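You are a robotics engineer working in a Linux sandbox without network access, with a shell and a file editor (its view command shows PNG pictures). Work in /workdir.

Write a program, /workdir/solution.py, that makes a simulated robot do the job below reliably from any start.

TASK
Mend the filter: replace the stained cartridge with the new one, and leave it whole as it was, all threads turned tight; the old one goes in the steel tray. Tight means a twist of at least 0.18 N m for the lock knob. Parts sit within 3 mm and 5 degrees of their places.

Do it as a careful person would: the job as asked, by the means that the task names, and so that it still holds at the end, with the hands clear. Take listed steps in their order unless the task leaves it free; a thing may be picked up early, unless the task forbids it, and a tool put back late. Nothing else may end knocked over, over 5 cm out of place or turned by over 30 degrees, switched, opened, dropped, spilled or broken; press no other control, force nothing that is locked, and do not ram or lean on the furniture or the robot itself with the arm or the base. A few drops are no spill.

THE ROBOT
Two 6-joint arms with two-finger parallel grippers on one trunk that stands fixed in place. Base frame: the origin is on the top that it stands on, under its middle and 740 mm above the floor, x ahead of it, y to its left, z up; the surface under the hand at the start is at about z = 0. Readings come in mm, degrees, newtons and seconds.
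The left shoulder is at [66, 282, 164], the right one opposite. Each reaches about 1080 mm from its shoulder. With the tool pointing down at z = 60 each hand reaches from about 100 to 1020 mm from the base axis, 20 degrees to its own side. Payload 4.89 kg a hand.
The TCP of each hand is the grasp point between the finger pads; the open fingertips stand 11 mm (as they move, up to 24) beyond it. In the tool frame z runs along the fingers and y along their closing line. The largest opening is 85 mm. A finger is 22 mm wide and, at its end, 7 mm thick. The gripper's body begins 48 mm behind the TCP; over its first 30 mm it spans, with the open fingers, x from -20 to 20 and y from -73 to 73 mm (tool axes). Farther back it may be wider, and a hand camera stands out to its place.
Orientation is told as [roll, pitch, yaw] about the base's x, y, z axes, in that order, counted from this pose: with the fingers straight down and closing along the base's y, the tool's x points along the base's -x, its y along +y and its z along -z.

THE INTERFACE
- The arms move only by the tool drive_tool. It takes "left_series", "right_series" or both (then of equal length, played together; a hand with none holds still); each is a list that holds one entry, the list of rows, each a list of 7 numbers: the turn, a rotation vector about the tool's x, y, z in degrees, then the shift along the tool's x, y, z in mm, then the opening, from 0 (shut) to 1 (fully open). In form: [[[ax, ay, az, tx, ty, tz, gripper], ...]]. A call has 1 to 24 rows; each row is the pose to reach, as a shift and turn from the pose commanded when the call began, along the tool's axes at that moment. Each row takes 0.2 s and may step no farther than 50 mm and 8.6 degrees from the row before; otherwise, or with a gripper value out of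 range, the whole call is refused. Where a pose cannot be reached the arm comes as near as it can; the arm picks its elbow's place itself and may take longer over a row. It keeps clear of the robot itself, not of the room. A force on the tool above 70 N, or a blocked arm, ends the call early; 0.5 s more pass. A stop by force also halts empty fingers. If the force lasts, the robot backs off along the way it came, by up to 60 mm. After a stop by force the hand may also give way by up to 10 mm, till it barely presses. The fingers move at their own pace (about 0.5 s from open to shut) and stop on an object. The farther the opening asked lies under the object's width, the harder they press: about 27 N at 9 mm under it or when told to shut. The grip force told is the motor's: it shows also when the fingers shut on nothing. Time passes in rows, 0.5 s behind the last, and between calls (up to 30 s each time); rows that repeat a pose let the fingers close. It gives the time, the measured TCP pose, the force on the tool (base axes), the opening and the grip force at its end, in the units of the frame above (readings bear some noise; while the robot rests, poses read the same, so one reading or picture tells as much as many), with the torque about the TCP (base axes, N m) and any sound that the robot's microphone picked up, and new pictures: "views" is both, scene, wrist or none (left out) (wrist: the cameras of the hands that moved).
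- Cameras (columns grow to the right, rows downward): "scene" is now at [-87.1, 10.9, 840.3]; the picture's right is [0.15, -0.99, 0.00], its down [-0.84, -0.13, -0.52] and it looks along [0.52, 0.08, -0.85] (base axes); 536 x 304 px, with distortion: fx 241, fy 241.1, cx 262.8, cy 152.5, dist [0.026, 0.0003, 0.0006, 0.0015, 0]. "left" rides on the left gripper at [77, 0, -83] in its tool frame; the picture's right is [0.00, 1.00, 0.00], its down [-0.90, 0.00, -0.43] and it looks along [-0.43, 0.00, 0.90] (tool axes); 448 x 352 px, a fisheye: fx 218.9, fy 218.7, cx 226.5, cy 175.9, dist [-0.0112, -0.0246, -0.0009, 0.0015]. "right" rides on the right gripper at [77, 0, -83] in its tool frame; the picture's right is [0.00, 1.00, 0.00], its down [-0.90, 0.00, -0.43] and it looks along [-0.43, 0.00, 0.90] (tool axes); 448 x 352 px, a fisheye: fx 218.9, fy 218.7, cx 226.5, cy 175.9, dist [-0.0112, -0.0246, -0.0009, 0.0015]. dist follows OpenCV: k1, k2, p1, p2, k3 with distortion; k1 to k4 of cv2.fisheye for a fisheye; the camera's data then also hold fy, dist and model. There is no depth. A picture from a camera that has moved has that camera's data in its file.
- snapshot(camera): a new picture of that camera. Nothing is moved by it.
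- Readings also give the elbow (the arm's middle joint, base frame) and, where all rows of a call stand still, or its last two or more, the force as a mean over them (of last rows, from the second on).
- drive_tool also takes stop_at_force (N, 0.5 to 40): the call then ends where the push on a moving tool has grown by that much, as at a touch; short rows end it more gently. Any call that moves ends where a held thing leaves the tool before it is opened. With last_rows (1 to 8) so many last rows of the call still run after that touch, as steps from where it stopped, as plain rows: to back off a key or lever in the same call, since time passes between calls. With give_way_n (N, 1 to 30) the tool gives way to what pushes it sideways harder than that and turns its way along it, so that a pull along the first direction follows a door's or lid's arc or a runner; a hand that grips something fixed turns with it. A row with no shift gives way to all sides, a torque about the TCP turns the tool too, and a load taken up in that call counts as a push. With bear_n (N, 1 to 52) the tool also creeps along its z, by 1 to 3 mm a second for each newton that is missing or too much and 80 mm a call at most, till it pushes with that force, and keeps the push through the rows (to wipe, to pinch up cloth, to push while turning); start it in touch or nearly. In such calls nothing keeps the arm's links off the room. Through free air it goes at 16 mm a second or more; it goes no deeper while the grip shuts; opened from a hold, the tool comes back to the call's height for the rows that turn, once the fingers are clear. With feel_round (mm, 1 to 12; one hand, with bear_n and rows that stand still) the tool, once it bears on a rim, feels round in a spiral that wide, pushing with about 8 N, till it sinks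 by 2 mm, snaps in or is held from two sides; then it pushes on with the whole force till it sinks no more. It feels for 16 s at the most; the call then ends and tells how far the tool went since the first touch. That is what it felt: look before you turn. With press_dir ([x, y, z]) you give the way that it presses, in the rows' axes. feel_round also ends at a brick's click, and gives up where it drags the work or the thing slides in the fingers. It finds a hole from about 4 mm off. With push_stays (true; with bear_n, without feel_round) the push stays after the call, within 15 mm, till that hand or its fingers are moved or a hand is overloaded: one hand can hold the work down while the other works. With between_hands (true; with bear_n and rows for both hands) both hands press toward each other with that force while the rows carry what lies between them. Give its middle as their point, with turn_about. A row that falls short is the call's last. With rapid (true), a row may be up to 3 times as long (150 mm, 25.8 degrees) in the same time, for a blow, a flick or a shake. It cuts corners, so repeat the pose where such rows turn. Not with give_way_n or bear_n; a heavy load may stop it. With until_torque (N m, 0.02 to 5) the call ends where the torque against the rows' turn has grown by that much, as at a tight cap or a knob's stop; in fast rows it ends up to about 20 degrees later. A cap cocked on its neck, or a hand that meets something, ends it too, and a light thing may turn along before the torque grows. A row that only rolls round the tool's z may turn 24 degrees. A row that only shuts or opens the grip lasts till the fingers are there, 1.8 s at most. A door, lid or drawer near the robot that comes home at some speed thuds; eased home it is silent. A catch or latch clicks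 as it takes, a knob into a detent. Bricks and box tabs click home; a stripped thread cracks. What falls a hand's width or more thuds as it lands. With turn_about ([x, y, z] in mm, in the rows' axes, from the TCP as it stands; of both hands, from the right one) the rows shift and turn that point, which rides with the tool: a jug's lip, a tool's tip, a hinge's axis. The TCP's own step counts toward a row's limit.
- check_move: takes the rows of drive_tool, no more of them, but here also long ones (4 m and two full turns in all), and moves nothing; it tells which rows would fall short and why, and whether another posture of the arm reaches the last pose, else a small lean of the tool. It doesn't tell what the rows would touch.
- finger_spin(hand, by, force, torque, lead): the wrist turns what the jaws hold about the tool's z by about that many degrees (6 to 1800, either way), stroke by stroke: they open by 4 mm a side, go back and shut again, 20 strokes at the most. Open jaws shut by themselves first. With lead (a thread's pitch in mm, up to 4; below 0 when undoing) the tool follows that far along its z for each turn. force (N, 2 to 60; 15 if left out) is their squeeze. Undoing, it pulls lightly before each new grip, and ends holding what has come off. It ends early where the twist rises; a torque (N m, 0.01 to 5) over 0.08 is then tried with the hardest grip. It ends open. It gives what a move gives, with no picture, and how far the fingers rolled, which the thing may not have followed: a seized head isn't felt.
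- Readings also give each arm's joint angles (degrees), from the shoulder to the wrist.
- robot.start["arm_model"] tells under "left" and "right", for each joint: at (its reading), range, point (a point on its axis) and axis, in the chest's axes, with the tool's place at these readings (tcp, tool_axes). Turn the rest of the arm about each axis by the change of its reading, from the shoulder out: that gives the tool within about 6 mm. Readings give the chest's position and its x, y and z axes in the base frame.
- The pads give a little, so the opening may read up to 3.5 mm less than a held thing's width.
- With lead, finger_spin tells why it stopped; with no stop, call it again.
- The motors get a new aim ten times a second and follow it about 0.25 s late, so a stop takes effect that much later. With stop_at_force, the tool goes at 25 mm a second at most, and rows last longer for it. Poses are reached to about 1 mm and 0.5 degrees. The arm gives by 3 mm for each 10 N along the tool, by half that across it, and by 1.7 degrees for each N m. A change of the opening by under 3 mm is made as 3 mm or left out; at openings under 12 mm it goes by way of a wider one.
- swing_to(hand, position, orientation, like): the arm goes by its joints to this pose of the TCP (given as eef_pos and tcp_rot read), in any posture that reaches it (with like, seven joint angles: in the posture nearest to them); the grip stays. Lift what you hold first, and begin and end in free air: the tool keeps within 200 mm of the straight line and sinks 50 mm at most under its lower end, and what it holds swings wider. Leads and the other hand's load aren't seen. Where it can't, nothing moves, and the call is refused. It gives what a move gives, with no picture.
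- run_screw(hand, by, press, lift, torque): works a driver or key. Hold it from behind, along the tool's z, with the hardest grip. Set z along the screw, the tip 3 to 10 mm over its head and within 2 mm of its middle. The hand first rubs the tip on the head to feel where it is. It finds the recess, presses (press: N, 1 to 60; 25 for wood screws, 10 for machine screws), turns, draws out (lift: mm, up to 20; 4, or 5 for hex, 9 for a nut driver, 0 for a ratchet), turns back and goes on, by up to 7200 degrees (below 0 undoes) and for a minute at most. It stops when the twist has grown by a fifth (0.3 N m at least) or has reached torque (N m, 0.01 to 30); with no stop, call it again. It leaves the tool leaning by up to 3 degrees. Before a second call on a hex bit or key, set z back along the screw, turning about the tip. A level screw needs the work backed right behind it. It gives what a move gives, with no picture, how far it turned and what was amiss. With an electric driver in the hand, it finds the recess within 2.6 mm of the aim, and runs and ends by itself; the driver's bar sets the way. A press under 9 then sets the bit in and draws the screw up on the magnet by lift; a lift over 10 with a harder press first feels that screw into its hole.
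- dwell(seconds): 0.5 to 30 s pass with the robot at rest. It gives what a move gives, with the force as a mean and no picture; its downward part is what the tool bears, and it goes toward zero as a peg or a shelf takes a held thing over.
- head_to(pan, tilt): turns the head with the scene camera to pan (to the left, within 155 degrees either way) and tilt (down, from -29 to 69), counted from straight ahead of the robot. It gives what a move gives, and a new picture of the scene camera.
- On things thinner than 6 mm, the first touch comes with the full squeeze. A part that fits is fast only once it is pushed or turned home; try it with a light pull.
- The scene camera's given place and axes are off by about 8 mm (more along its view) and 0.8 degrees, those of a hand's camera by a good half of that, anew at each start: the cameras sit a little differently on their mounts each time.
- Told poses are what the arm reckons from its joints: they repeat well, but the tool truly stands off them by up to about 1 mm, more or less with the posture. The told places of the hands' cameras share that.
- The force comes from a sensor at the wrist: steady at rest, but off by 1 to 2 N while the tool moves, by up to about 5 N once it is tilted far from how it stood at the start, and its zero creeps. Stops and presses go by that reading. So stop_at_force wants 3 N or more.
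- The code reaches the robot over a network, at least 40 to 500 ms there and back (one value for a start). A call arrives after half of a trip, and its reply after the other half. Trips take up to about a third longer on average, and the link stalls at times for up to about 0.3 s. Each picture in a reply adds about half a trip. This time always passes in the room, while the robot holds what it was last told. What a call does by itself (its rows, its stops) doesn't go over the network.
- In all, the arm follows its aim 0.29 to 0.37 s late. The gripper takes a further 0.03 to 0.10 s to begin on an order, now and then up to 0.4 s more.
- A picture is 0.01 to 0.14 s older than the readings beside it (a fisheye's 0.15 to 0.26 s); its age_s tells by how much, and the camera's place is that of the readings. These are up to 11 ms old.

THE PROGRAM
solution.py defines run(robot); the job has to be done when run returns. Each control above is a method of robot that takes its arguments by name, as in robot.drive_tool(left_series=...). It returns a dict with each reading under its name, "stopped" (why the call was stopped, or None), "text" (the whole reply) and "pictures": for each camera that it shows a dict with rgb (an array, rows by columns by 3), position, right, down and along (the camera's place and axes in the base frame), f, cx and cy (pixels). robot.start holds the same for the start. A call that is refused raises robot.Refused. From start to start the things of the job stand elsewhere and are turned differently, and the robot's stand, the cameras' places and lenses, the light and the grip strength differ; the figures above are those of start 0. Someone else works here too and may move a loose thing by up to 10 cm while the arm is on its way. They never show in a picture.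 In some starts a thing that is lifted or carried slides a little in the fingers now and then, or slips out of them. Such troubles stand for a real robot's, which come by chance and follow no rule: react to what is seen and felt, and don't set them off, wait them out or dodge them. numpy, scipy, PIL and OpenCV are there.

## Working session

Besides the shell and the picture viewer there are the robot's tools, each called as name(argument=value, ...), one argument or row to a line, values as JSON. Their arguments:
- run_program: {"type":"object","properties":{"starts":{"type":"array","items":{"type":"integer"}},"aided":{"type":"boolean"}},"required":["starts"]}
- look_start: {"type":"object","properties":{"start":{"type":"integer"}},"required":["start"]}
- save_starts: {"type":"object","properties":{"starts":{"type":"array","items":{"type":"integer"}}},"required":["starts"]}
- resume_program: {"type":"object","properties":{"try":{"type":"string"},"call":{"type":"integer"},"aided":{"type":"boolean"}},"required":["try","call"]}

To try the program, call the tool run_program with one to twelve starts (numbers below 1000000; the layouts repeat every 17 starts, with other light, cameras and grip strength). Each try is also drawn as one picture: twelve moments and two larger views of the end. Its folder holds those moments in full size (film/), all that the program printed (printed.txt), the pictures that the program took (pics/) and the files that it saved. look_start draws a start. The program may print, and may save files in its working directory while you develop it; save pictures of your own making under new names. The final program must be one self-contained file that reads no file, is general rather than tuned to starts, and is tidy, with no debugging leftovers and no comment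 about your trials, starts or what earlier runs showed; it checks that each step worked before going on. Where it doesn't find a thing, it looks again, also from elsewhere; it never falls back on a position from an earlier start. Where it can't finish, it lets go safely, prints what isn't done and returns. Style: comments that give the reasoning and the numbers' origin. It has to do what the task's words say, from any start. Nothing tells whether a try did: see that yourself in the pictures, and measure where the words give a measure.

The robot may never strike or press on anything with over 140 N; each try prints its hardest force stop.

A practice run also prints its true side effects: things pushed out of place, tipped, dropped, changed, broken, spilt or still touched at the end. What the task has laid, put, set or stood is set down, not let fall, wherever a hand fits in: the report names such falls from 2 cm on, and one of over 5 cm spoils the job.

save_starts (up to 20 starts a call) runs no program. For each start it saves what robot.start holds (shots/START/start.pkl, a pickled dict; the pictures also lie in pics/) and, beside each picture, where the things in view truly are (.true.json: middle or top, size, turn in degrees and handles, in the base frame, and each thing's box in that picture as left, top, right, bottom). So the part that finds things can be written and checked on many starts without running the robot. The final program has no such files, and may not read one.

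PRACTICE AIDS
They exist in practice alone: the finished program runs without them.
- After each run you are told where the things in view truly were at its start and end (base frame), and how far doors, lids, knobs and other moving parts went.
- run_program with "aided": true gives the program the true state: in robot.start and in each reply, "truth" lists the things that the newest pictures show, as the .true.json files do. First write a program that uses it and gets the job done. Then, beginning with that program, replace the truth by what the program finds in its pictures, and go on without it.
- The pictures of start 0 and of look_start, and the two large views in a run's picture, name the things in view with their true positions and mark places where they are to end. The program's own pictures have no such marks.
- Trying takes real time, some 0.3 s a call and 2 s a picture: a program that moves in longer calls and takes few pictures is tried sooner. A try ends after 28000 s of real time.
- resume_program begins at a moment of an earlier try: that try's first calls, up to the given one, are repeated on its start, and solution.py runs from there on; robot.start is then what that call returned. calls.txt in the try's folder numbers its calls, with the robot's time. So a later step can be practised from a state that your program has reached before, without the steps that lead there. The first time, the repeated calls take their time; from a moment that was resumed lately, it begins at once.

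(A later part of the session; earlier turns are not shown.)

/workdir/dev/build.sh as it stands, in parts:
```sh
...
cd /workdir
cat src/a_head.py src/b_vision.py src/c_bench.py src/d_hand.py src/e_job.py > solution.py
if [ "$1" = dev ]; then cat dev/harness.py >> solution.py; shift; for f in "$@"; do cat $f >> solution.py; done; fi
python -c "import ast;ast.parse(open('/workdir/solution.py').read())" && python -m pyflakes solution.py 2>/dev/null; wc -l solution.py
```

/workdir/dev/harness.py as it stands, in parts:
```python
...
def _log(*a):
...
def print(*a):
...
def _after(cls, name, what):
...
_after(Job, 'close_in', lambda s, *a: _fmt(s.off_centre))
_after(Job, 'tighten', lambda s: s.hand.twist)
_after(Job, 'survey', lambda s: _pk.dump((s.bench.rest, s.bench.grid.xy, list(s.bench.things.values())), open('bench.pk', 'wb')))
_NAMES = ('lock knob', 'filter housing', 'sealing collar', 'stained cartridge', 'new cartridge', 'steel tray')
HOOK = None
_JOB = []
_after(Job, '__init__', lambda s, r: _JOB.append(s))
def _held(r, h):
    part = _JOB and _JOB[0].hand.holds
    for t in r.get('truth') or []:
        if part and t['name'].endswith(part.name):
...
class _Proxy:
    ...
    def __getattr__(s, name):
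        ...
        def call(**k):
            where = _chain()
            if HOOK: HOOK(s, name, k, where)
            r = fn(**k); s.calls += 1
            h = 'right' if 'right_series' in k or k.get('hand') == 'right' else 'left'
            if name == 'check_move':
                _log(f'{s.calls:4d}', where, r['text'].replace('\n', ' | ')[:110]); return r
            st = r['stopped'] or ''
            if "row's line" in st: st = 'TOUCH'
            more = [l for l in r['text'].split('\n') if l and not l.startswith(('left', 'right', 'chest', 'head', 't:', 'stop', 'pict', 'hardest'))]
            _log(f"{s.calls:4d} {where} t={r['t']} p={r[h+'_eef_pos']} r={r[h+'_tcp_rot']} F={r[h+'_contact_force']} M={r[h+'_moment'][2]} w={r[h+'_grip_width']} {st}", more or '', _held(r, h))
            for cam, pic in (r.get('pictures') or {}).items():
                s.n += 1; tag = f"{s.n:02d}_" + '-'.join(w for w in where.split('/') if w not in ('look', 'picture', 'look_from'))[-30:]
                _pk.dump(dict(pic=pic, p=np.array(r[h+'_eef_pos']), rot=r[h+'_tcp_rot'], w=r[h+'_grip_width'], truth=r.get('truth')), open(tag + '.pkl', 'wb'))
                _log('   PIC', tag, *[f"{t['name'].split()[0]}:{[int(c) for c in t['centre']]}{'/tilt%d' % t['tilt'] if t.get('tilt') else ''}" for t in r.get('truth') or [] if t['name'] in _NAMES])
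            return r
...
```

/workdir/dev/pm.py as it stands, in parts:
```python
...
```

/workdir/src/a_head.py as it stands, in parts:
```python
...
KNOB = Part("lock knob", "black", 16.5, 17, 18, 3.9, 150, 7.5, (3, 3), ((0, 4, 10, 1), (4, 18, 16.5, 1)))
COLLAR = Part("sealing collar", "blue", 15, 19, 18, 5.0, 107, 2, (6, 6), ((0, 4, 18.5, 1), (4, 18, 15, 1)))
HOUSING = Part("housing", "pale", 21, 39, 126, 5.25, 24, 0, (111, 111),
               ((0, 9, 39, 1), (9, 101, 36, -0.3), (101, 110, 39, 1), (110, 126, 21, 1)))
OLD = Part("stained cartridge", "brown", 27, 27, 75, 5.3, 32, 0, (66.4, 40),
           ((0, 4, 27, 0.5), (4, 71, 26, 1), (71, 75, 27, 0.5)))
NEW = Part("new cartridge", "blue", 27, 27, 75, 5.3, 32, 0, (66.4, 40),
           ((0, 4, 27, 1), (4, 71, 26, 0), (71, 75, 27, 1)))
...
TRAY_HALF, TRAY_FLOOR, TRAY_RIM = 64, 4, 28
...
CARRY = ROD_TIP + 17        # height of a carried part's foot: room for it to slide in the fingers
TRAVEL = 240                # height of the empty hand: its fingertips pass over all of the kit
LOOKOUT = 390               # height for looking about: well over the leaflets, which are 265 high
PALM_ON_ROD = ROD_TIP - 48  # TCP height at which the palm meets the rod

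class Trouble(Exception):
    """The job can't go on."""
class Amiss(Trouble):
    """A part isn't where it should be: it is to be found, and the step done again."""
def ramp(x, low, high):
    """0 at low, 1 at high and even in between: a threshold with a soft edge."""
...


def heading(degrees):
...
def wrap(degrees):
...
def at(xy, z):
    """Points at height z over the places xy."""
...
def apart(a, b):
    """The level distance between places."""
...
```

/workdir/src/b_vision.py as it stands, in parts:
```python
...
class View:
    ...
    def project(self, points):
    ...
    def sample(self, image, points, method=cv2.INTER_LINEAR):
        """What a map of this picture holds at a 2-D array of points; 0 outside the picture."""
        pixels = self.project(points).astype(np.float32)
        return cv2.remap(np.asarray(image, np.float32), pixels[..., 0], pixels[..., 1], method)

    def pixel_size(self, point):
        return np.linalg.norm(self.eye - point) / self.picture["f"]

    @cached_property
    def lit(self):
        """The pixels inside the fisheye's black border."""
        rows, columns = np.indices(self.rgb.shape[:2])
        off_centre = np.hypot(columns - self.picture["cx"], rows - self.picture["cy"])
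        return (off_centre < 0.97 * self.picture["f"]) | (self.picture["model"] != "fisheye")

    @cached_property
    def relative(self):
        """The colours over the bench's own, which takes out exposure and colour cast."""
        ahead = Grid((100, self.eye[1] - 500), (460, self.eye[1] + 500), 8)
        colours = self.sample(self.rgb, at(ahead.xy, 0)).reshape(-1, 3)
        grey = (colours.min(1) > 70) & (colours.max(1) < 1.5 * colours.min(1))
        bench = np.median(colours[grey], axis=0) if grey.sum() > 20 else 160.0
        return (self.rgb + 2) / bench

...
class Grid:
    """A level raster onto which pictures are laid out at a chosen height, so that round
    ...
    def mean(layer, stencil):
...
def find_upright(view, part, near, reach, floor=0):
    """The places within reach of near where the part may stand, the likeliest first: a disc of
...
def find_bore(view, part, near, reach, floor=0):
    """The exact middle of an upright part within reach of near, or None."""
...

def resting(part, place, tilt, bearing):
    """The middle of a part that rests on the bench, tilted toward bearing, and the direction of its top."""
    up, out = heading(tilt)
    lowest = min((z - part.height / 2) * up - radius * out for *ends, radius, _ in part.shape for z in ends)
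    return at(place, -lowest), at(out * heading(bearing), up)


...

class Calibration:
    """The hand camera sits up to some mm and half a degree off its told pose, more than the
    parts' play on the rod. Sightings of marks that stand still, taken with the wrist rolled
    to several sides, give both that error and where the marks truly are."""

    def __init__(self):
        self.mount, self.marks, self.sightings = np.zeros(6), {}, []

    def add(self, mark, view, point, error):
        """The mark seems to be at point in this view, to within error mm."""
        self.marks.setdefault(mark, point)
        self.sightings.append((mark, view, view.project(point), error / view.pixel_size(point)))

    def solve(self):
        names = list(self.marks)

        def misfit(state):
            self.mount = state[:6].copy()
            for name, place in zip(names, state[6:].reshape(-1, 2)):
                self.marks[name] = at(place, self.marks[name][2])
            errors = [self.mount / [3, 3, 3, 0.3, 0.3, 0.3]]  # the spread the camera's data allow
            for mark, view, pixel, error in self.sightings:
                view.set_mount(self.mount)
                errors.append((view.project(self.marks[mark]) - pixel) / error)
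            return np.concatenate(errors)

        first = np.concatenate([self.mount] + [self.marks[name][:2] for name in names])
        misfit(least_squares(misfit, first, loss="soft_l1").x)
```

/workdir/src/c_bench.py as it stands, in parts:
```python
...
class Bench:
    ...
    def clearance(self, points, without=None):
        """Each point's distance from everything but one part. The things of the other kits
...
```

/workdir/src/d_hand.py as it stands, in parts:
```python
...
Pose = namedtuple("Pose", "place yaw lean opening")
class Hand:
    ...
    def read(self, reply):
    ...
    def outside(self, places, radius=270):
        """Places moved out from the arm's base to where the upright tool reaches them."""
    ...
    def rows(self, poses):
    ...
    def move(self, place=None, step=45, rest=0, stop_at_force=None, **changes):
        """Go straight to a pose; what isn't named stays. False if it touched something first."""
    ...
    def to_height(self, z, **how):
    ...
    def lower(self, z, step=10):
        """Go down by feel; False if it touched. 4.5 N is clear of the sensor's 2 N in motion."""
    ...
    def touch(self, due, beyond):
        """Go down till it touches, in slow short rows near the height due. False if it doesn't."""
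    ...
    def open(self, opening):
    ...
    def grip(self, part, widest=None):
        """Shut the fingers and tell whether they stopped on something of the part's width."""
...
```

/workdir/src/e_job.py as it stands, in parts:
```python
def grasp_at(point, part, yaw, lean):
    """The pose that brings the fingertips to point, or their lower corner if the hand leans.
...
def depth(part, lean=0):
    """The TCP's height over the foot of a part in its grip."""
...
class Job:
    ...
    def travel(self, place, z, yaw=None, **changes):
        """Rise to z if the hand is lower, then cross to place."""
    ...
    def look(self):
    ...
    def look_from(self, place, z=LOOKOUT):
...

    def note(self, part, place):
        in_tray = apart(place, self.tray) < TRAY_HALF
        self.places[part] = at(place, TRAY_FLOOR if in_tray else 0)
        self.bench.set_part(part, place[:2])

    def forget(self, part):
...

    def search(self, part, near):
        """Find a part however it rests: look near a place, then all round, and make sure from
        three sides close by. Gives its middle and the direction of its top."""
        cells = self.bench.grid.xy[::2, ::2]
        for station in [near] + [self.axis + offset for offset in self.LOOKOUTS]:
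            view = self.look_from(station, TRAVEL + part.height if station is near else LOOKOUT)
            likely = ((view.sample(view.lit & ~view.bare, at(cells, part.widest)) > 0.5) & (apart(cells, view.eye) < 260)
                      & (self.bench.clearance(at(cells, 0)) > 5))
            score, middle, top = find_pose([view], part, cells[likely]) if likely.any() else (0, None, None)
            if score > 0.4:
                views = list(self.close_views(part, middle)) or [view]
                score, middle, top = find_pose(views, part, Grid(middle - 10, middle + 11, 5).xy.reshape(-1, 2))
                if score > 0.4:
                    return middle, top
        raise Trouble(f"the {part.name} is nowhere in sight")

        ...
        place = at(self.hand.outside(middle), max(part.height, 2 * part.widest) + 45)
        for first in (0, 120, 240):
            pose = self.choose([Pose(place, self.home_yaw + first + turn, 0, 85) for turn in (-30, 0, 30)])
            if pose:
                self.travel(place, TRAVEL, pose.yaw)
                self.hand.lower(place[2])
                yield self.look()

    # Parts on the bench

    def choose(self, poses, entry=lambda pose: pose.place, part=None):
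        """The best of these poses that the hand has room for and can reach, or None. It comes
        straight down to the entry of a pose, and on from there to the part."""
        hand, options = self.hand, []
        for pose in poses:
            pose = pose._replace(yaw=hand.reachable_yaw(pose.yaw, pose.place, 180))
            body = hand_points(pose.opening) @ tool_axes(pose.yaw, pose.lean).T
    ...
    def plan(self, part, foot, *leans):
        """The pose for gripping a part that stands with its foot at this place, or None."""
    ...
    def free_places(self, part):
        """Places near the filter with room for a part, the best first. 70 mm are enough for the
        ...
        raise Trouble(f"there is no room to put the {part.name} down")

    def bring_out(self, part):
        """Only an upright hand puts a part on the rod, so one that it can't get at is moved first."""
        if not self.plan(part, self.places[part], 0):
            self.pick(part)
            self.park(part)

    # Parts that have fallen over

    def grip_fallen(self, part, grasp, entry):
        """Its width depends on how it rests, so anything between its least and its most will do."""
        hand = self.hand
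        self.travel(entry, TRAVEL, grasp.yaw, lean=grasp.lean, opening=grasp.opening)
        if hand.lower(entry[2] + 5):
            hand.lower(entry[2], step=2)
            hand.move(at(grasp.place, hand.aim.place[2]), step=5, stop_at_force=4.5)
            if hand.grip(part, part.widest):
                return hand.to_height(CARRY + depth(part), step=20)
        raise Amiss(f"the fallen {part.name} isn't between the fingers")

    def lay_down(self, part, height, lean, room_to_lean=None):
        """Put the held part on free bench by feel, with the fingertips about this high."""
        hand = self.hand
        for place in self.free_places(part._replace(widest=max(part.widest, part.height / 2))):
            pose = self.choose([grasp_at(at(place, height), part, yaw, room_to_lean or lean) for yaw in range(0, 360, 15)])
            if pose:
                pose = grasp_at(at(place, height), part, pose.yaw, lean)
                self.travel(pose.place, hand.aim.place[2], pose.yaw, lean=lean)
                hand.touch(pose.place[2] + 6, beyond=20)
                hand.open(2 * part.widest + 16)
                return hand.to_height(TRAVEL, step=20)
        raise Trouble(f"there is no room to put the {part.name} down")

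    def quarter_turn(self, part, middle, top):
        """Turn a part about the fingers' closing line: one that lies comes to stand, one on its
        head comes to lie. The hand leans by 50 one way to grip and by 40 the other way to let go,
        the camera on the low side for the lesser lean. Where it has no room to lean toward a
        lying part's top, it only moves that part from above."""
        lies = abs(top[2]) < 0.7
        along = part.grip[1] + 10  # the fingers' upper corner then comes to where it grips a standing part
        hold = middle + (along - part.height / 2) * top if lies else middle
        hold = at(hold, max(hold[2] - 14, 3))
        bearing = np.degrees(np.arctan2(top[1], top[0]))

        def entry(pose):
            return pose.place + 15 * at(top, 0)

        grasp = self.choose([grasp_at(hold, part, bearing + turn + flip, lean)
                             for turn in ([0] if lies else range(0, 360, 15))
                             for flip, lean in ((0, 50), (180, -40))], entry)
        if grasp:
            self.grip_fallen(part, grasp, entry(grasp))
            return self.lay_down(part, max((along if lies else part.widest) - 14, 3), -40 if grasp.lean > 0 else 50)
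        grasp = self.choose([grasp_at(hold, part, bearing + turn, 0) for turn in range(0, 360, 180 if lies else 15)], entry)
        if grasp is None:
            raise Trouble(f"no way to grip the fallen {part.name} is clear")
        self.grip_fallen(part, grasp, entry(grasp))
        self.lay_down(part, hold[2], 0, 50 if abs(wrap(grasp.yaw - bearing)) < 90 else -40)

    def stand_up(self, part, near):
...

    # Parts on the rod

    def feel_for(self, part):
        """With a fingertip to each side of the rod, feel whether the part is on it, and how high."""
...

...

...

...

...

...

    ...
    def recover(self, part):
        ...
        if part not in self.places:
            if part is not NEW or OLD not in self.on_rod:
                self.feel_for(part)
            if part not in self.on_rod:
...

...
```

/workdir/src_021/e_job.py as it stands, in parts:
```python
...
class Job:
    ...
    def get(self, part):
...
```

```bash
cd /workdir && for d in runs/01[4-9]* runs/02*; do f=$d/printed.txt; [ -f $f ] && grep -H -i -E "slip|slid|again|Stopped|TROUBLE" $f | cut -c1-170; done; cat dev/slides.py | head -30
```

```text
runs/014_start3/printed.txt:       t=3.9 p=[397.9, -391.8, 398.0] rot=[0.5, -0.1, 0.1] F=[-0.1, -0.6, 0.0] Mz=0.01 w=85.1 ff=0.0 stopped in row 11 (right hand): the arm w
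runs/014_start3/printed.txt:       t=139.2 p=[354.9, 569.9, 116.7] rot=[0.1, -0.1, 0.2] F=[0.1, 0.4, 1.1] Mz=0.01 w=74.9 ff=0.1 stopped in row 1 (left hand): the force on
runs/016_start0/printed.txt:Trying again: the lock knob slipped out of the fingers.
runs/016_start0/printed.txt:Trying again: the lock knob slipped out of the fingers.
runs/018_start0/printed.txt:Trying again: the sealing collar slipped out of the fingers.
runs/020_start1/printed.txt:Stopped: the left arm didn't get to its aim (out of reach). Not done: take off the housing; take off the sealing collar; put the stained cartr
runs/020_start13/printed.txt:Stopped: the new cartridge can't be gripped. Not done: get at the new cartridge; take off the lock knob; take off the housing; take off the s
runs/020_start14/printed.txt:Stopped: no way to grip the new cartridge is clear. Not done: get at the new cartridge; take off the lock knob; take off the housing; take of
runs/020_start4/printed.txt:Stopped: the left arm didn't get to its aim (out of reach). Not done: take off the housing; take off the sealing collar; put the stained cartr
runs/020_start7/printed.txt:Stopped: no way to grip the new cartridge is clear. Not done: put in the new cartridge; press on the sealing collar; put on the housing; screw
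runs/020_start9/printed.txt:Trying again: the housing slipped out of the fingers.
runs/020_start9/printed.txt:Trying again: the sealing collar slipped out of the fingers.
runs/020_start9/printed.txt:Trying again: the lock knob slid in the fingers.
runs/021_start1/printed.txt:Trying again: the lock knob slid in the fingers.
runs/021_start1/printed.txt:Trying again: the lock knob slid in the fingers.
runs/021_start10/printed.txt:Trying again: the housing slipped out of the fingers.
runs/021_start10/printed.txt:Trying again: the housing slipped out of the fingers.
runs/021_start10/printed.txt:Stopped: no way to grip the housing is clear. Not done: take off the housing; take off the sealing collar; put the stained cartridge in the s
runs/021_start13/printed.txt:Trying again: the housing slid in the fingers.
runs/021_start13/printed.txt:Trying again: the housing slid in the fingers.
runs/021_start13/printed.txt:Trying again: the lock knob slid in the fingers.
runs/021_start15/printed.txt:Stopped: the right arm didn't get to its aim (out of reach). Not done: find the filter, the tray and the new cartridge; get at the new cartri
runs/022_start15/printed.txt:lock knob TROUBLE no way to grip the fallen lock knob is clear
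runs/022_start15/printed.txt:sealing collar TROUBLE the fallen sealing collar isn't between the fingers
runs/022_start15/printed.txt:new cartridge TROUBLE the new cartridge slipped out of the fingers
runs/022_start15/printed.txt:housing TROUBLE the fallen housing isn't between the fingers
runs/022_start7/printed.txt:lock knob TROUBLE the lock knob slipped out of the fingers
runs/022_start7/printed.txt:sealing collar TROUBLE no way to grip the fallen sealing collar is clear
runs/022_start7/printed.txt:new cartridge TROUBLE there is no room to put the new cartridge down
runs/022_start7/printed.txt:stained cartridge TROUBLE no way to grip the fallen stained cartridge is clear
runs/022_start7/printed.txt:housing TROUBLE the fallen housing isn't between the fingers
runs/023_start16/printed.txt:stained cartridge TROUBLE the fallen stained cartridge isn't between the fingers
import re,glob,sys,numpy as np
for d in sorted(glob.glob(sys.argv[1])):
    L=open(d+'/log.txt',errors='ignore').read().split('\n'); last={}; out=[]; pos={}
    for l in L:
        m=re.match(r'\s+(\w+) ([a-z ]+) t ([\d.]+) at (\[.*?\]) rel (\[.*?\]) (\S+) (\S+) (\[.*?\]) w (\S+)',l)
        if not m: continue
        tag,n,t,at,rel,yaw,tilt,ft,w=m.groups(); rel=np.array(eval(rel)); at=np.array(eval(at))
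        if tag in('off','gripped'): last[n]=rel
        elif tag in('lifted','half','carried','down','over') and n in last:
            if np.abs(rel-last[n]).max()>2 or float(tilt)>2: out.append(f'{n}:{tag} d={np.round(rel-last[n],1)} tilt {tilt}')
            last[n]=rel
        if tag=='parked': pos[n]=at
        if tag in('around','near') and n in pos and np.abs(at-pos[n]).max()>3: out.append(f'MOVED {n} {pos[n]}->{at} t{t}'); pos[n]=at
    print(d,out, [l[:150] for l in L if 'limit at' in l or 'blocked' in l])
```

```bash
cd /workdir && grep -n -B6 -A3 "slipped out" runs/021_start10/log.txt | cut -c1-230; grep -n -B6 -A3 "slipped out" runs/020_start9/log.txt | cut -c1-230
```

```text
136- 100 remove/get/take_off/grip_on_rod/grip t=211.8 p=[355.4, 69.4, 157.5] r=[0.0, -0.2, 2.9] F=[-0.5, 0.1, 0.4] M=0.0 w=42.1   
137- 101 remove/get/take_off t=219.2 p=[355.2, 69.2, 315.3] r=[0.0, -0.2, 2.9] F=[-0.5, -0.5, -1.4] M=-0.01 w=42.1   HELD housing [-0.2, -0.2, -70.3] tilt 0
138- 102 remove/park/plan/can_reach every row is in reach
139-   # plan [housing [ 205.01 -145.88    0.  ] [0]] -> Pose([ 205.01 -145.88  132.97],3,0,64)
140- 103 remove/park/set_down/travel t=223.1 p=[204.5, -146.0, 315.0] r=[0.1, -0.1, 2.9] F=[-0.3, 0.2, -0.9] M=-0.01 w=42.1   HELD housing [-0.5, 0.0, -70.0] tilt 0
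141- 104 remove/park/set_down/lower t=230.4 p=[204.9, -145.8, 151.0] r=[0.1, -0.1, 2.9] F=[-0.6, 0.1, 0.4] M=0.01 w=0.0 stopped in row 18 (left hand): the held thing left the tool; the commanded pose is now the measured one  HELD 
142:PRINT Trying again: the housing slipped out of the fingers.
143- 105 let_go/open t=231.8 p=[204.9, -145.8, 150.9] r=[0.1, -0.1, 2.9] F=[-0.6, 0.3, 0.7] M=0.01 w=22.1   
144- 106 let_go t=233.3 p=[205.0, -145.7, 240.6] r=[0.0, -0.1, 2.9] F=[-0.7, -0.2, -0.1] M=-0.01 w=22.1   
145- 107 feel_for/travel t=235.6 p=[355.3, 69.2, 240.3] r=[-0.1, 0.0, 2.9] F=[-1.0, -0.2, 0.3] M=-0.01 w=16.1   
--
166- 120 remove/get/pick/close_in/grip t=263.0 p=[203.9, -145.3, 132.6] r=[0.0, -0.3, 2.9] F=[-0.6, 0.5, 0.9] M=-0.01 w=41.6   
167- 121 remove/get/pick/close_in/look/picture t=264.3 p=[203.9, -145.3, 132.6] r=[0.0, -0.3, 2.9] F=[-0.5, 0.3, 0.9] M=0.0 w=41.6   HELD housing [1.1, 0.3, -69.6] tilt 0
168-   PIC 15_remove-get-pick-close_in new:[240, 7, 38] filter:[205, -145, 63] sealing:[355, 70, 116] lock:[310, -90, 9] stained:[355, 70, 70] steel:[283, 245, 14]
169-   # fit_hole [housing [ 203.9 -145.3  132.6] 126.00] -> [ 202.8  -145.85]
170-   ## close_in [housing Pose([ 205.4  -145.3   132.97],3,0,64)] -0.07 True
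171- 122 remove/get/pick t=266.5 p=[203.8, -145.6, 313.9] r=[0.1, -0.3, 2.9] F=[-0.3, 0.6, -0.2] M=-0.02 w=0.0 stopped in row 5 (left hand): the held thing left the tool; the commanded pose is now the measured one  HELD housing [7
172:PRINT Trying again: the housing slipped out of the fingers.
173- 123 let_go/open t=268.0 p=[203.9, -145.7, 313.9] r=[0.2, -0.3, 2.9] F=[-0.5, 0.3, -0.2] M=-0.01 w=22.1   
174- 124 let_go t=269.2 p=[203.9, -145.7, 313.9] r=[0.2, -0.3, 2.9] F=[-0.4, 0.4, 0.0] M=-0.02 w=22.1   
175- 125 feel_for/travel t=271.7 p=[355.8, 69.8, 241.4] r=[0.1, -0.2, 2.9] F=[-0.8, 0.4, 0.4] M=-0.02 w=16.1   
133-  97 remove/get/take_off/grip_on_rod/grip t=185.2 p=[354.9, 70.2, 157.0] r=[-0.1, -0.1, 3.1] F=[-0.3, -0.3, 0.4] M=0.01 w=42.0   
134-  98 remove/get/take_off t=192.3 p=[354.7, 70.6, 315.4] r=[-0.1, -0.1, 3.1] F=[0.3, -0.4, -1.4] M=0.0 w=42.0   HELD housing [0.3, -0.6, -70.4] tilt 0
135-  99 remove/park/plan/can_reach every row is in reach
136-   # plan [housing [343.55 330.25   0.  ] [0]] -> Pose([343.55 330.25 132.97],3,0,64)
137- 100 remove/park/set_down/travel t=195.8 p=[343.5, 330.4, 314.1] r=[-0.2, -0.1, 3.1] F=[0.4, -0.4, -1.2] M=0.01 w=42.0   HELD housing [0.5, -0.4, -70.1] tilt 0
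138- 101 remove/park/set_down/lower t=198.4 p=[344.0, 330.4, 262.9] r=[-0.2, 0.0, 3.1] F=[-0.3, -0.6, 0.0] M=0.02 w=0.0 stopped in row 6 (left hand): the held thing left the tool; the commanded pose is now the measured one ['heard
139:PRINT Trying again: the housing slipped out of the fingers.
140- 102 let_go/open t=199.6 p=[343.9, 330.4, 262.7] r=[-0.2, 0.0, 3.1] F=[-0.3, -0.5, 0.2] M=0.02 w=22.1   
141- 103 let_go t=200.5 p=[343.9, 330.4, 262.7] r=[-0.2, 0.0, 3.1] F=[-0.4, -0.4, 0.3] M=0.02 w=22.1   
142- 104 feel_for/travel t=202.5 p=[354.9, 69.7, 240.1] r=[0.1, 0.0, 3.1] F=[-0.3, -0.2, 0.2] M=0.0 w=16.0   
--
209- 141 remove/get/take_off/grip_on_rod/grip t=271.5 p=[355.1, 70.5, 136.4] r=[-0.2, 0.1, 3.2] F=[-0.3, -0.6, 0.3] M=0.02 w=30.0  ['heard: pop'] 
210- 142 remove/get/take_off t=275.3 p=[355.0, 70.7, 211.1] r=[-0.2, 0.1, 3.2] F=[-0.3, -0.6, -0.2] M=0.0 w=30.0   HELD sealing [0.0, -0.7, -20.1] tilt 0
211- 143 remove/park/plan/can_reach every row is in reach
212-   # plan [sealing collar [ 328.55 -139.75    0.  ] [0]] -> Pose([ 328.55 -139.75   29.18],3,0,52)
213- 144 remove/park/set_down/travel t=278.6 p=[328.9, -139.1, 211.2] r=[-0.1, 0.0, 3.2] F=[-0.3, -0.2, -0.3] M=0.02 w=30.0   HELD sealing [-0.9, -0.9, -20.2] tilt 0
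214- 145 remove/park/set_down/lower t=279.9 p=[328.9, -138.9, 193.0] r=[-0.1, 0.1, 3.2] F=[-0.4, -0.5, 0.2] M=0.01 w=0.0 stopped in row 3 (left hand): the held thing left the tool; the commanded pose is now the measured one ['hear
215:PRINT Trying again: the sealing collar slipped out of the fingers.
216- 146 let_go/open t=281.1 p=[328.9, -138.9, 192.8] r=[-0.1, 0.1, 3.2] F=[-0.5, -0.4, 0.5] M=0.01 w=22.1   
217- 147 let_go t=282.3 p=[328.7, -139.0, 240.5] r=[-0.1, 0.1, 3.2] F=[-0.1, -0.4, -0.4] M=0.01 w=22.1   
218- 148 feel_for/travel t=284.0 p=[353.7, 70.6, 239.3] r=[-0.4, 0.1, 3.2] F=[-0.6, -0.3, -0.2] M=0.02 w=16.0   
```

```bash
cd /workdir && python dev/pm.py /tmp/a.png 1.3 3 - runs/021_start10/16_*.pkl runs/023_start16/4[5-9]_*.pkl
```

```text
(no output)
```

View /tmp/a.png

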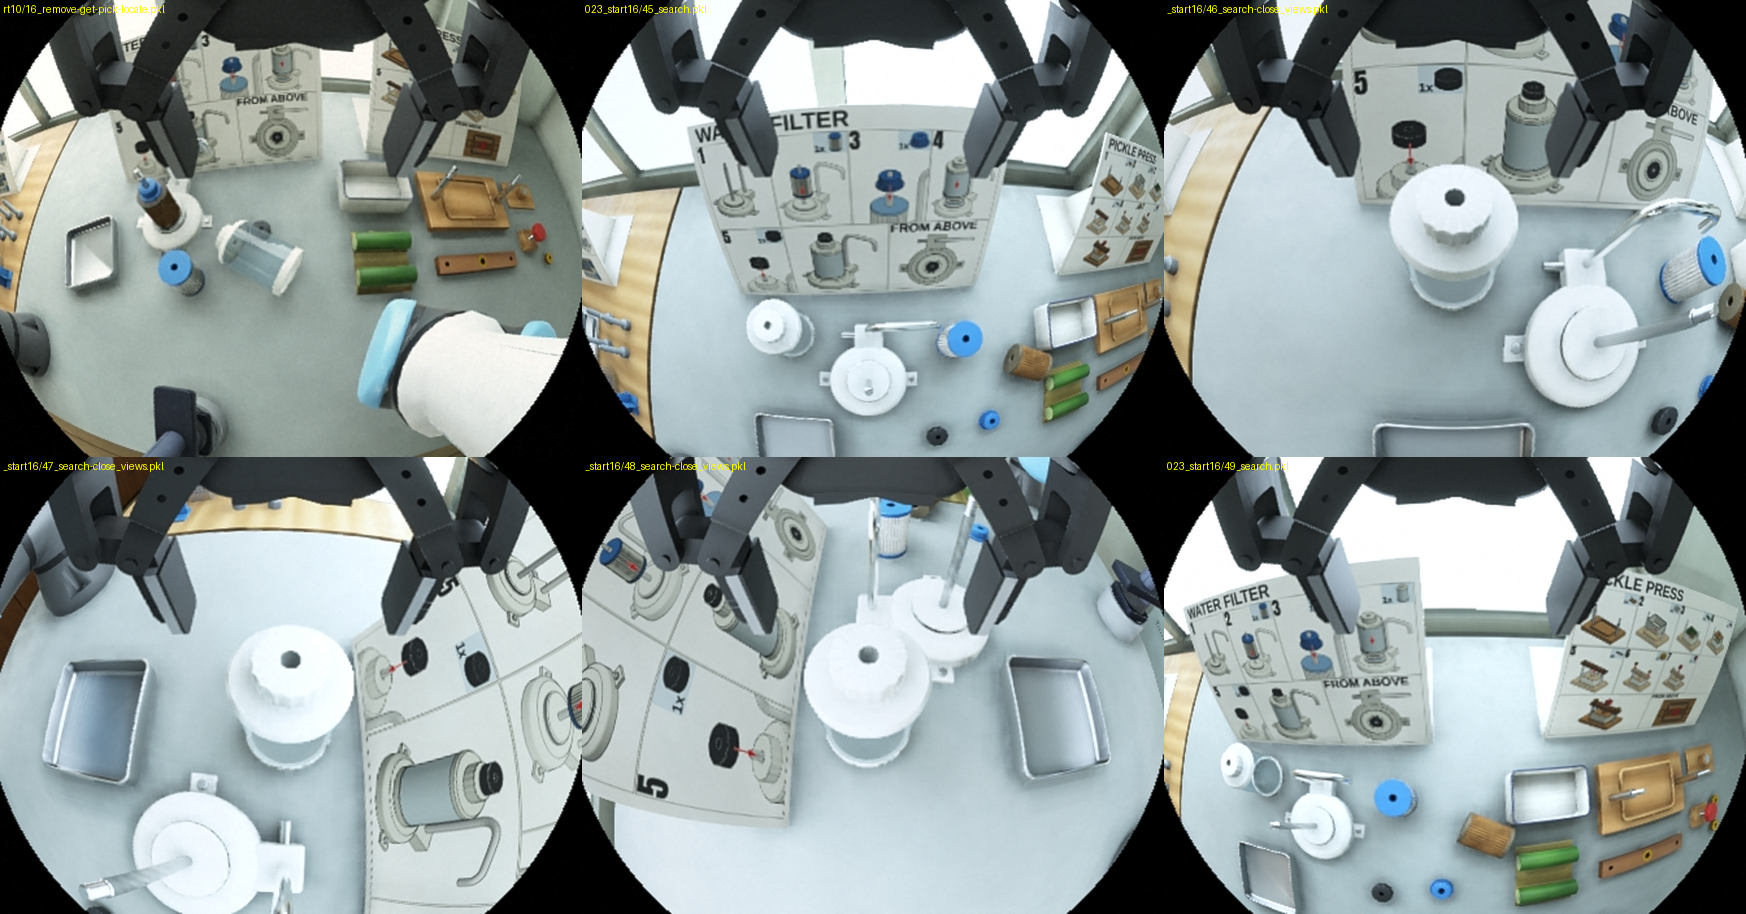

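```bash
cd /workdir && cp -r src src_023 && python - <<'EOF'
import re
p='src/b_vision.py'; s=open(p).read()
old=s[s.index('def resting('):s.index('class Calibration')]
new='''def lying(part, place, bearing):
    """The middle of a part that lies with its top toward bearing, and the direction of that top.
    The collar's flange props its foot up by 15 degrees."""
    up, out = heading(105 if part is COLLAR else 90)
    lowest = min((z - part.height / 2) * up - radius * out for *ends, radius, _ in part.shape for z in ends)
    return at(place, -lowest), at(out * heading(bearing), up)


def likeness(view, part, middle, top):
    """How well the picture correlates with a drawing of the part in this pose."""
    image = view.bright if part is HOUSING else getattr(view, part.colour)
    centre, half = view.project(middle), (np.hypot(part.height / 2, part.widest) + 12) / view.pixel_size(middle)
    low, high = np.maximum(centre - half, 0).astype(int), np.maximum(centre + half, 0).astype(int)
    window = np.s_[low[1]:high[1], low[0]:high[0]]
    if view.lit[window].sum() < 3 * half ** 2:
        return 0.0
    across = np.linalg.svd(top[None])[2][1:]
    ring, drawing = heading(np.arange(0, 360, 22.5)) @ across, np.zeros(image[window].shape, np.uint8)
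    for *ends, radius, share in part.shape[::1 if (view.eye - middle) @ top > 0 else -1]:  # the farthest first
        rims = middle + (np.array(ends) - part.height / 2)[:, None, None] * top + radius * ring
        outline = cv2.convexHull((16 * (view.project(rims.reshape(-1, 3)) - low)).astype(np.int32))
        cv2.fillConvexPoly(drawing, outline, 255 * share, shift=4)
    drawn, seen = (layer[view.lit[window]] for layer in (cv2.blur(drawing, (3, 3)), image[window]))
    drawn, seen = drawn - drawn.mean(), seen - seen.mean()
    return drawn @ seen / np.sqrt((drawn @ drawn + 1) * (seen @ seen + 1e-3 * len(seen)))


def find_lying(views, part, places):
    """How the part lies at about one of these places. Gives (likeness, middle, direction of its top)."""
    def misfit(state):
        return -np.mean([likeness(view, part, *lying(part, state[:2], state[2])) for view in views])

    firsts = [min(((*place, bearing) for place in places), key=misfit) for bearing in range(0, 360, 20)]
    fits = [minimize(misfit, state, method="Nelder-Mead",
                     options={"initial_simplex": np.vstack([state, state + np.diag([5, 5, 10])]), "maxfev": 70})
            for state in sorted(firsts, key=misfit)[:6]]
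    best = min(fits, key=lambda fit: fit.fun)
    return -best.fun, *lying(part, best.x[:2], best.x[2])


'''
s=s.replace(old,new)
s=s.replace('''    @cached_property
    def blue(self):''','''    @cached_property
    def bright(self):
        """Lighter than the bare bench close by."""
        weight, light = (ndimage.gaussian_filter(layer, 25) for layer in (self.bare + 1e-4, self.bare * self.light))
        return ramp(self.light - light / weight, 0.03, 0.15) * self.pale

    @cached_property
    def blue(self):''')
open(p,'w').write(s)

p='src/a_head.py'; s=open(p).read()
s=s.replace("((0, 9, 39, 1), (9, 101, 36, -0.3), (101, 110, 39, 1), (110, 126, 21, 1)))","((0, 0, 34, 0), (0, 9, 39, 1), (9, 101, 36, 0), (101, 110, 39, 1), (110, 126, 21, 1)))")
open(p,'w').write(s)

p='src/e_job.py'; s=open(p).read()
old=s[s.index('    def search(self'):s.index('    # Parts on the bench')]
s=s.replace(old,'')
old=s[s.index('    # Parts that have fallen over'):s.index('    # Parts on the rod')]
new='''    # Parts that have fallen

    def leads(self, part, view):
        """The places on free bench where this view may show the part, standing or lying."""
        standing = [place for _, place in find_upright(view, part, view.eye[:2], 260)]
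        yield from [place for place in standing if self.bench.clearance(at(place, 0)) > 5][:1]
        cells = self.bench.grid.xy[::2, ::2]
        likely = ((view.sample(view.lit & ~view.bare, at(cells, part.widest)) > 0.5) & (apart(cells, view.eye) < 260)
                  & (self.bench.clearance(at(cells, 0)) > 5))
        if likely.any():
            score, middle, _ = find_lying([view], part, cells[likely])
            if score > 0.4:
                yield middle[:2]

    def close_views(self, part, place):
        place = at(self.hand.outside(place), max(part.height, 2 * part.widest) + 45)
        for first in (0, 120, 240):
            pose = self.choose([Pose(place, self.home_yaw + first + turn, 0, 85) for turn in (-30, 0, 30)])
            if pose:
                self.travel(place, TRAVEL, pose.yaw)
                self.hand.lower(place[2])
                yield self.look()

    def search(self, part, near):
        """Look for a part near a place, then all round, and make sure from three sides close by.
        Gives its middle and, if it lies, the direction of its top."""
        for station in [near] + [self.axis + offset for offset in self.LOOKOUTS]:
            view = self.look_from(station, TRAVEL + part.height if station is near else LOOKOUT)
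            for lead in self.leads(part, view):
                views = list(self.close_views(part, lead)) or [view]
                bores = [find_bore(close, part, lead, 20, self.floor(lead)) for close in views]
                bores = [bore for bore in bores if bore is not None]
                if 2 * len(bores) > len(views):
                    return at(np.median(bores, axis=0), part.height / 2), None
                score, middle, top = find_lying(views, part, Grid(lead - 10, lead + 11, 5).xy.reshape(-1, 2))
                if score > 0.4:
                    return middle, top
        raise Trouble(f"the {part.name} is nowhere in sight")

    def on_its_head(self, part):
        """The knob and the collar show a bore at either end, but their last 4 mm differ in width."""
        hand = self.hand
        grasp = part in (KNOB, COLLAR) and self.plan(part, self.places[part] + [0, 0, part.height - 2.7 - part.grip[0]], 0)
        if not grasp:
            return False
        self.travel(grasp.place, TRAVEL, grasp.yaw, lean=0, opening=grasp.opening)
        other_end = hand.lower(grasp.place[2]) and not hand.grip(part) and hand.width > 15
        hand.open(grasp.opening)
        hand.to_height(TRAVEL)
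        return other_end

    def grip_fallen(self, part, grasp, entry):
        """Its width depends on how it rests, so anything between its least and its most will do."""
        hand = self.hand
        self.travel(entry, TRAVEL, grasp.yaw, lean=grasp.lean, opening=grasp.opening)
        if hand.lower(entry[2] + 5):
            hand.lower(entry[2], step=2)
            hand.move(at(grasp.place, hand.aim.place[2]), step=5, stop_at_force=4.5)
            if hand.grip(part, part.widest):
                return hand.to_height(CARRY + depth(part), step=20)
        raise Amiss(f"the fallen {part.name} isn't between the fingers")

    def lay_down(self, part, height, lean, room_to_lean=None):
        """Put the held part on free bench by feel, with the fingertips about this high."""
        hand, carry = self.hand, self.hand.aim.place[2]
        for place in self.free_places(part._replace(widest=max(part.widest, part.height / 2))):
            pose = self.choose([grasp_at(at(place, height), part, yaw, room_to_lean or lean) for yaw in range(0, 360, 15)])
            if pose:
                pose = grasp_at(at(place, height), part, pose.yaw, lean)
                self.travel(pose.place, carry, pose.yaw, lean=lean)
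                if hand.lower(pose.place[2] + 20):
                    hand.touch(pose.place[2] + 8, beyond=20)
                    hand.open(2 * part.widest + 16)
                    return hand.to_height(TRAVEL, step=20)
        raise Trouble(f"there is no room to put the {part.name} down")

    def turn_over(self, part, middle, top):
        """Grip a part with the hand leaning one way and let go with it leaning the other way: one
        that lies comes to stand, one on its head (top is None) comes to lie. The part settles by
        itself through the last 14 degrees. Where the hand has no room to lean, it only moves the part."""
        if top is None:
            along, hold, bearings, inward = part.widest, middle, range(0, 360, 15), 0
        else:
            along = part.grip[1] + 10  # the fingers' upper corner then comes to where they grip a standing part
            hold, inward = middle + (along - part.height / 2) * top, at(top, 0)
            bearings = [np.degrees(np.arctan2(top[1], top[0]))]
        hold = at(hold, max(hold[2] - 14, 3))

        def entry(pose):
            return pose.place + 15 * inward

        for lean in (TURN_LEAN, 0):
            grasp = self.choose([grasp_at(hold, part, bearing + flip, sign * lean)
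                                 for bearing in bearings for flip, sign in ((0, 1), (180, -1))], entry)
            if grasp:
                self.grip_fallen(part, grasp, entry(grasp))
                if lean:
                    return self.lay_down(part, max(along - 14, 3), -grasp.lean)
                return self.lay_down(part, hold[2], 0, TURN_LEAN if abs(wrap(grasp.yaw - bearings[0])) < 90 else -TURN_LEAN)
        raise Trouble(f"no way to grip the fallen {part.name} is clear")

    def stand_up(self, part, near):
        for _ in range(8):
            middle, top = self.search(part, near)
            if top is None:
                self.note(part, middle)
                if not self.on_its_head(part):
                    return
                self.forget(part)
            self.turn_over(part, middle, top)
            near = self.hand.place
        raise Trouble(f"the {part.name} can't be stood up")

'''
s=s.replace(old,new)
s=s.replace('''    def note(self, part, place):
        in_tray = apart(place, self.tray) < TRAY_HALF
        self.places[part] = at(place, TRAY_FLOOR if in_tray else 0)
''','''    def floor(self, place):
        return TRAY_FLOOR if apart(place, self.tray) < TRAY_HALF else 0

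    def note(self, part, place):
        self.places[part] = at(place, self.floor(place))
''')
s=s.replace('''            if part is not NEW or OLD not in self.on_rod:
                self.feel_for(part)''','''            if apart(near, self.axis) < 40 and (part is not NEW or OLD not in self.on_rod):
                self.feel_for(part)''')
open(p,'w').write(s)
p='src/a_head.py'; s=open(p).read()
s=s.replace("PALM_ON_ROD = ","TURN_LEAN = 38              # the most that leaves the camera and the wrist room over the bench\nPALM_ON_ROD = ")
open(p,'w').write(s)
p='dev/harness.py'; s=open(p).read()
s=s.replace("find_pose","find_lying")
s=s.replace("_after(Job, 'tighten'","_after(Job, 'on_its_head', lambda s, p: '')\n_after(Job, 'search', lambda s, p, n: _tr(p))\n_after(Job, 'tighten'")
s=s.replace("HOOK = None","""HOOK = None
_TRUTH = {}
def _tr(part):
    t = next((t for n, t in _TRUTH.items() if n.endswith(part.name)), None)
    return t and f"TRUE {t['centre']} tilt {t.get('tilt')}"
""")
s=s.replace("r = fn(**k); s.calls += 1\n","r = fn(**k); s.calls += 1\n            _TRUTH.update({t['name']: t for t in r.get('truth') or [] if t['name'] in _NAMES})\n")
open(p,'w').write(s)
EOF
cat > dev/x_drop.py <<'EOF'

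# opens the fingers in mid-carry, once for each of some parts
_DROPS = {}
def HOOK(s, name, k, where):
    if not _DROPS:
        rng = np.random.default_rng(int(abs(s.start['left_eef_pos'][0] * 1000 + s.start['right_eef_pos'][1] * 77)) + _SEED)
        _DROPS['rng'] = rng
        for p in (KNOB, HOUSING, COLLAR, OLD, NEW):
            _DROPS[p] = rng.choice(['set_down/travel', 'hold_over_rod/travel']) if p not in (OLD, NEW) else 'set_down/travel' if p is OLD else 'hold_over_rod/travel'
        for p in rng.choice(5, 5 - _COUNT, replace=False): _DROPS[(KNOB, HOUSING, COLLAR, OLD, NEW)[p]] = None
    part = _JOB and _JOB[0].hand.holds
    if name != 'drive_tool' or not part or not _DROPS.get(part) or not where.endswith(_DROPS[part]): return
    key = next(x for x in k if x.endswith('series')); rows = k[key][0]
    if len(rows) < 3 or np.hypot(*rows[-1][3:5]) < 100: return
    _DROPS[part] = None
    n = int(_DROPS['rng'].integers(0, len(rows) - 2))
    for row in rows[n:]: row[6] = min(1, (2 * part.radius + 16) / 85)
    s._r.drive_tool(**{key: [rows + [rows[-1]] * 2]})
    k[key] = [[[0, 0, 0, 0, 0, 0, 0]] * 4]
    _log('DROP', part.name, where, n, len(rows))
_SEED, _COUNT = 0, 3
_s0 = Job.search
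def _search(self, part, near):
    m, u = _s0(self, part, near); print('  found', part.name, np.round(m), None if u is None else np.round(u, 1), _tr(part)); return m, u
Job.search = _search
EOF
dev/build.sh dev dev/x_drop.py
```

```text
1409 solution.py
```

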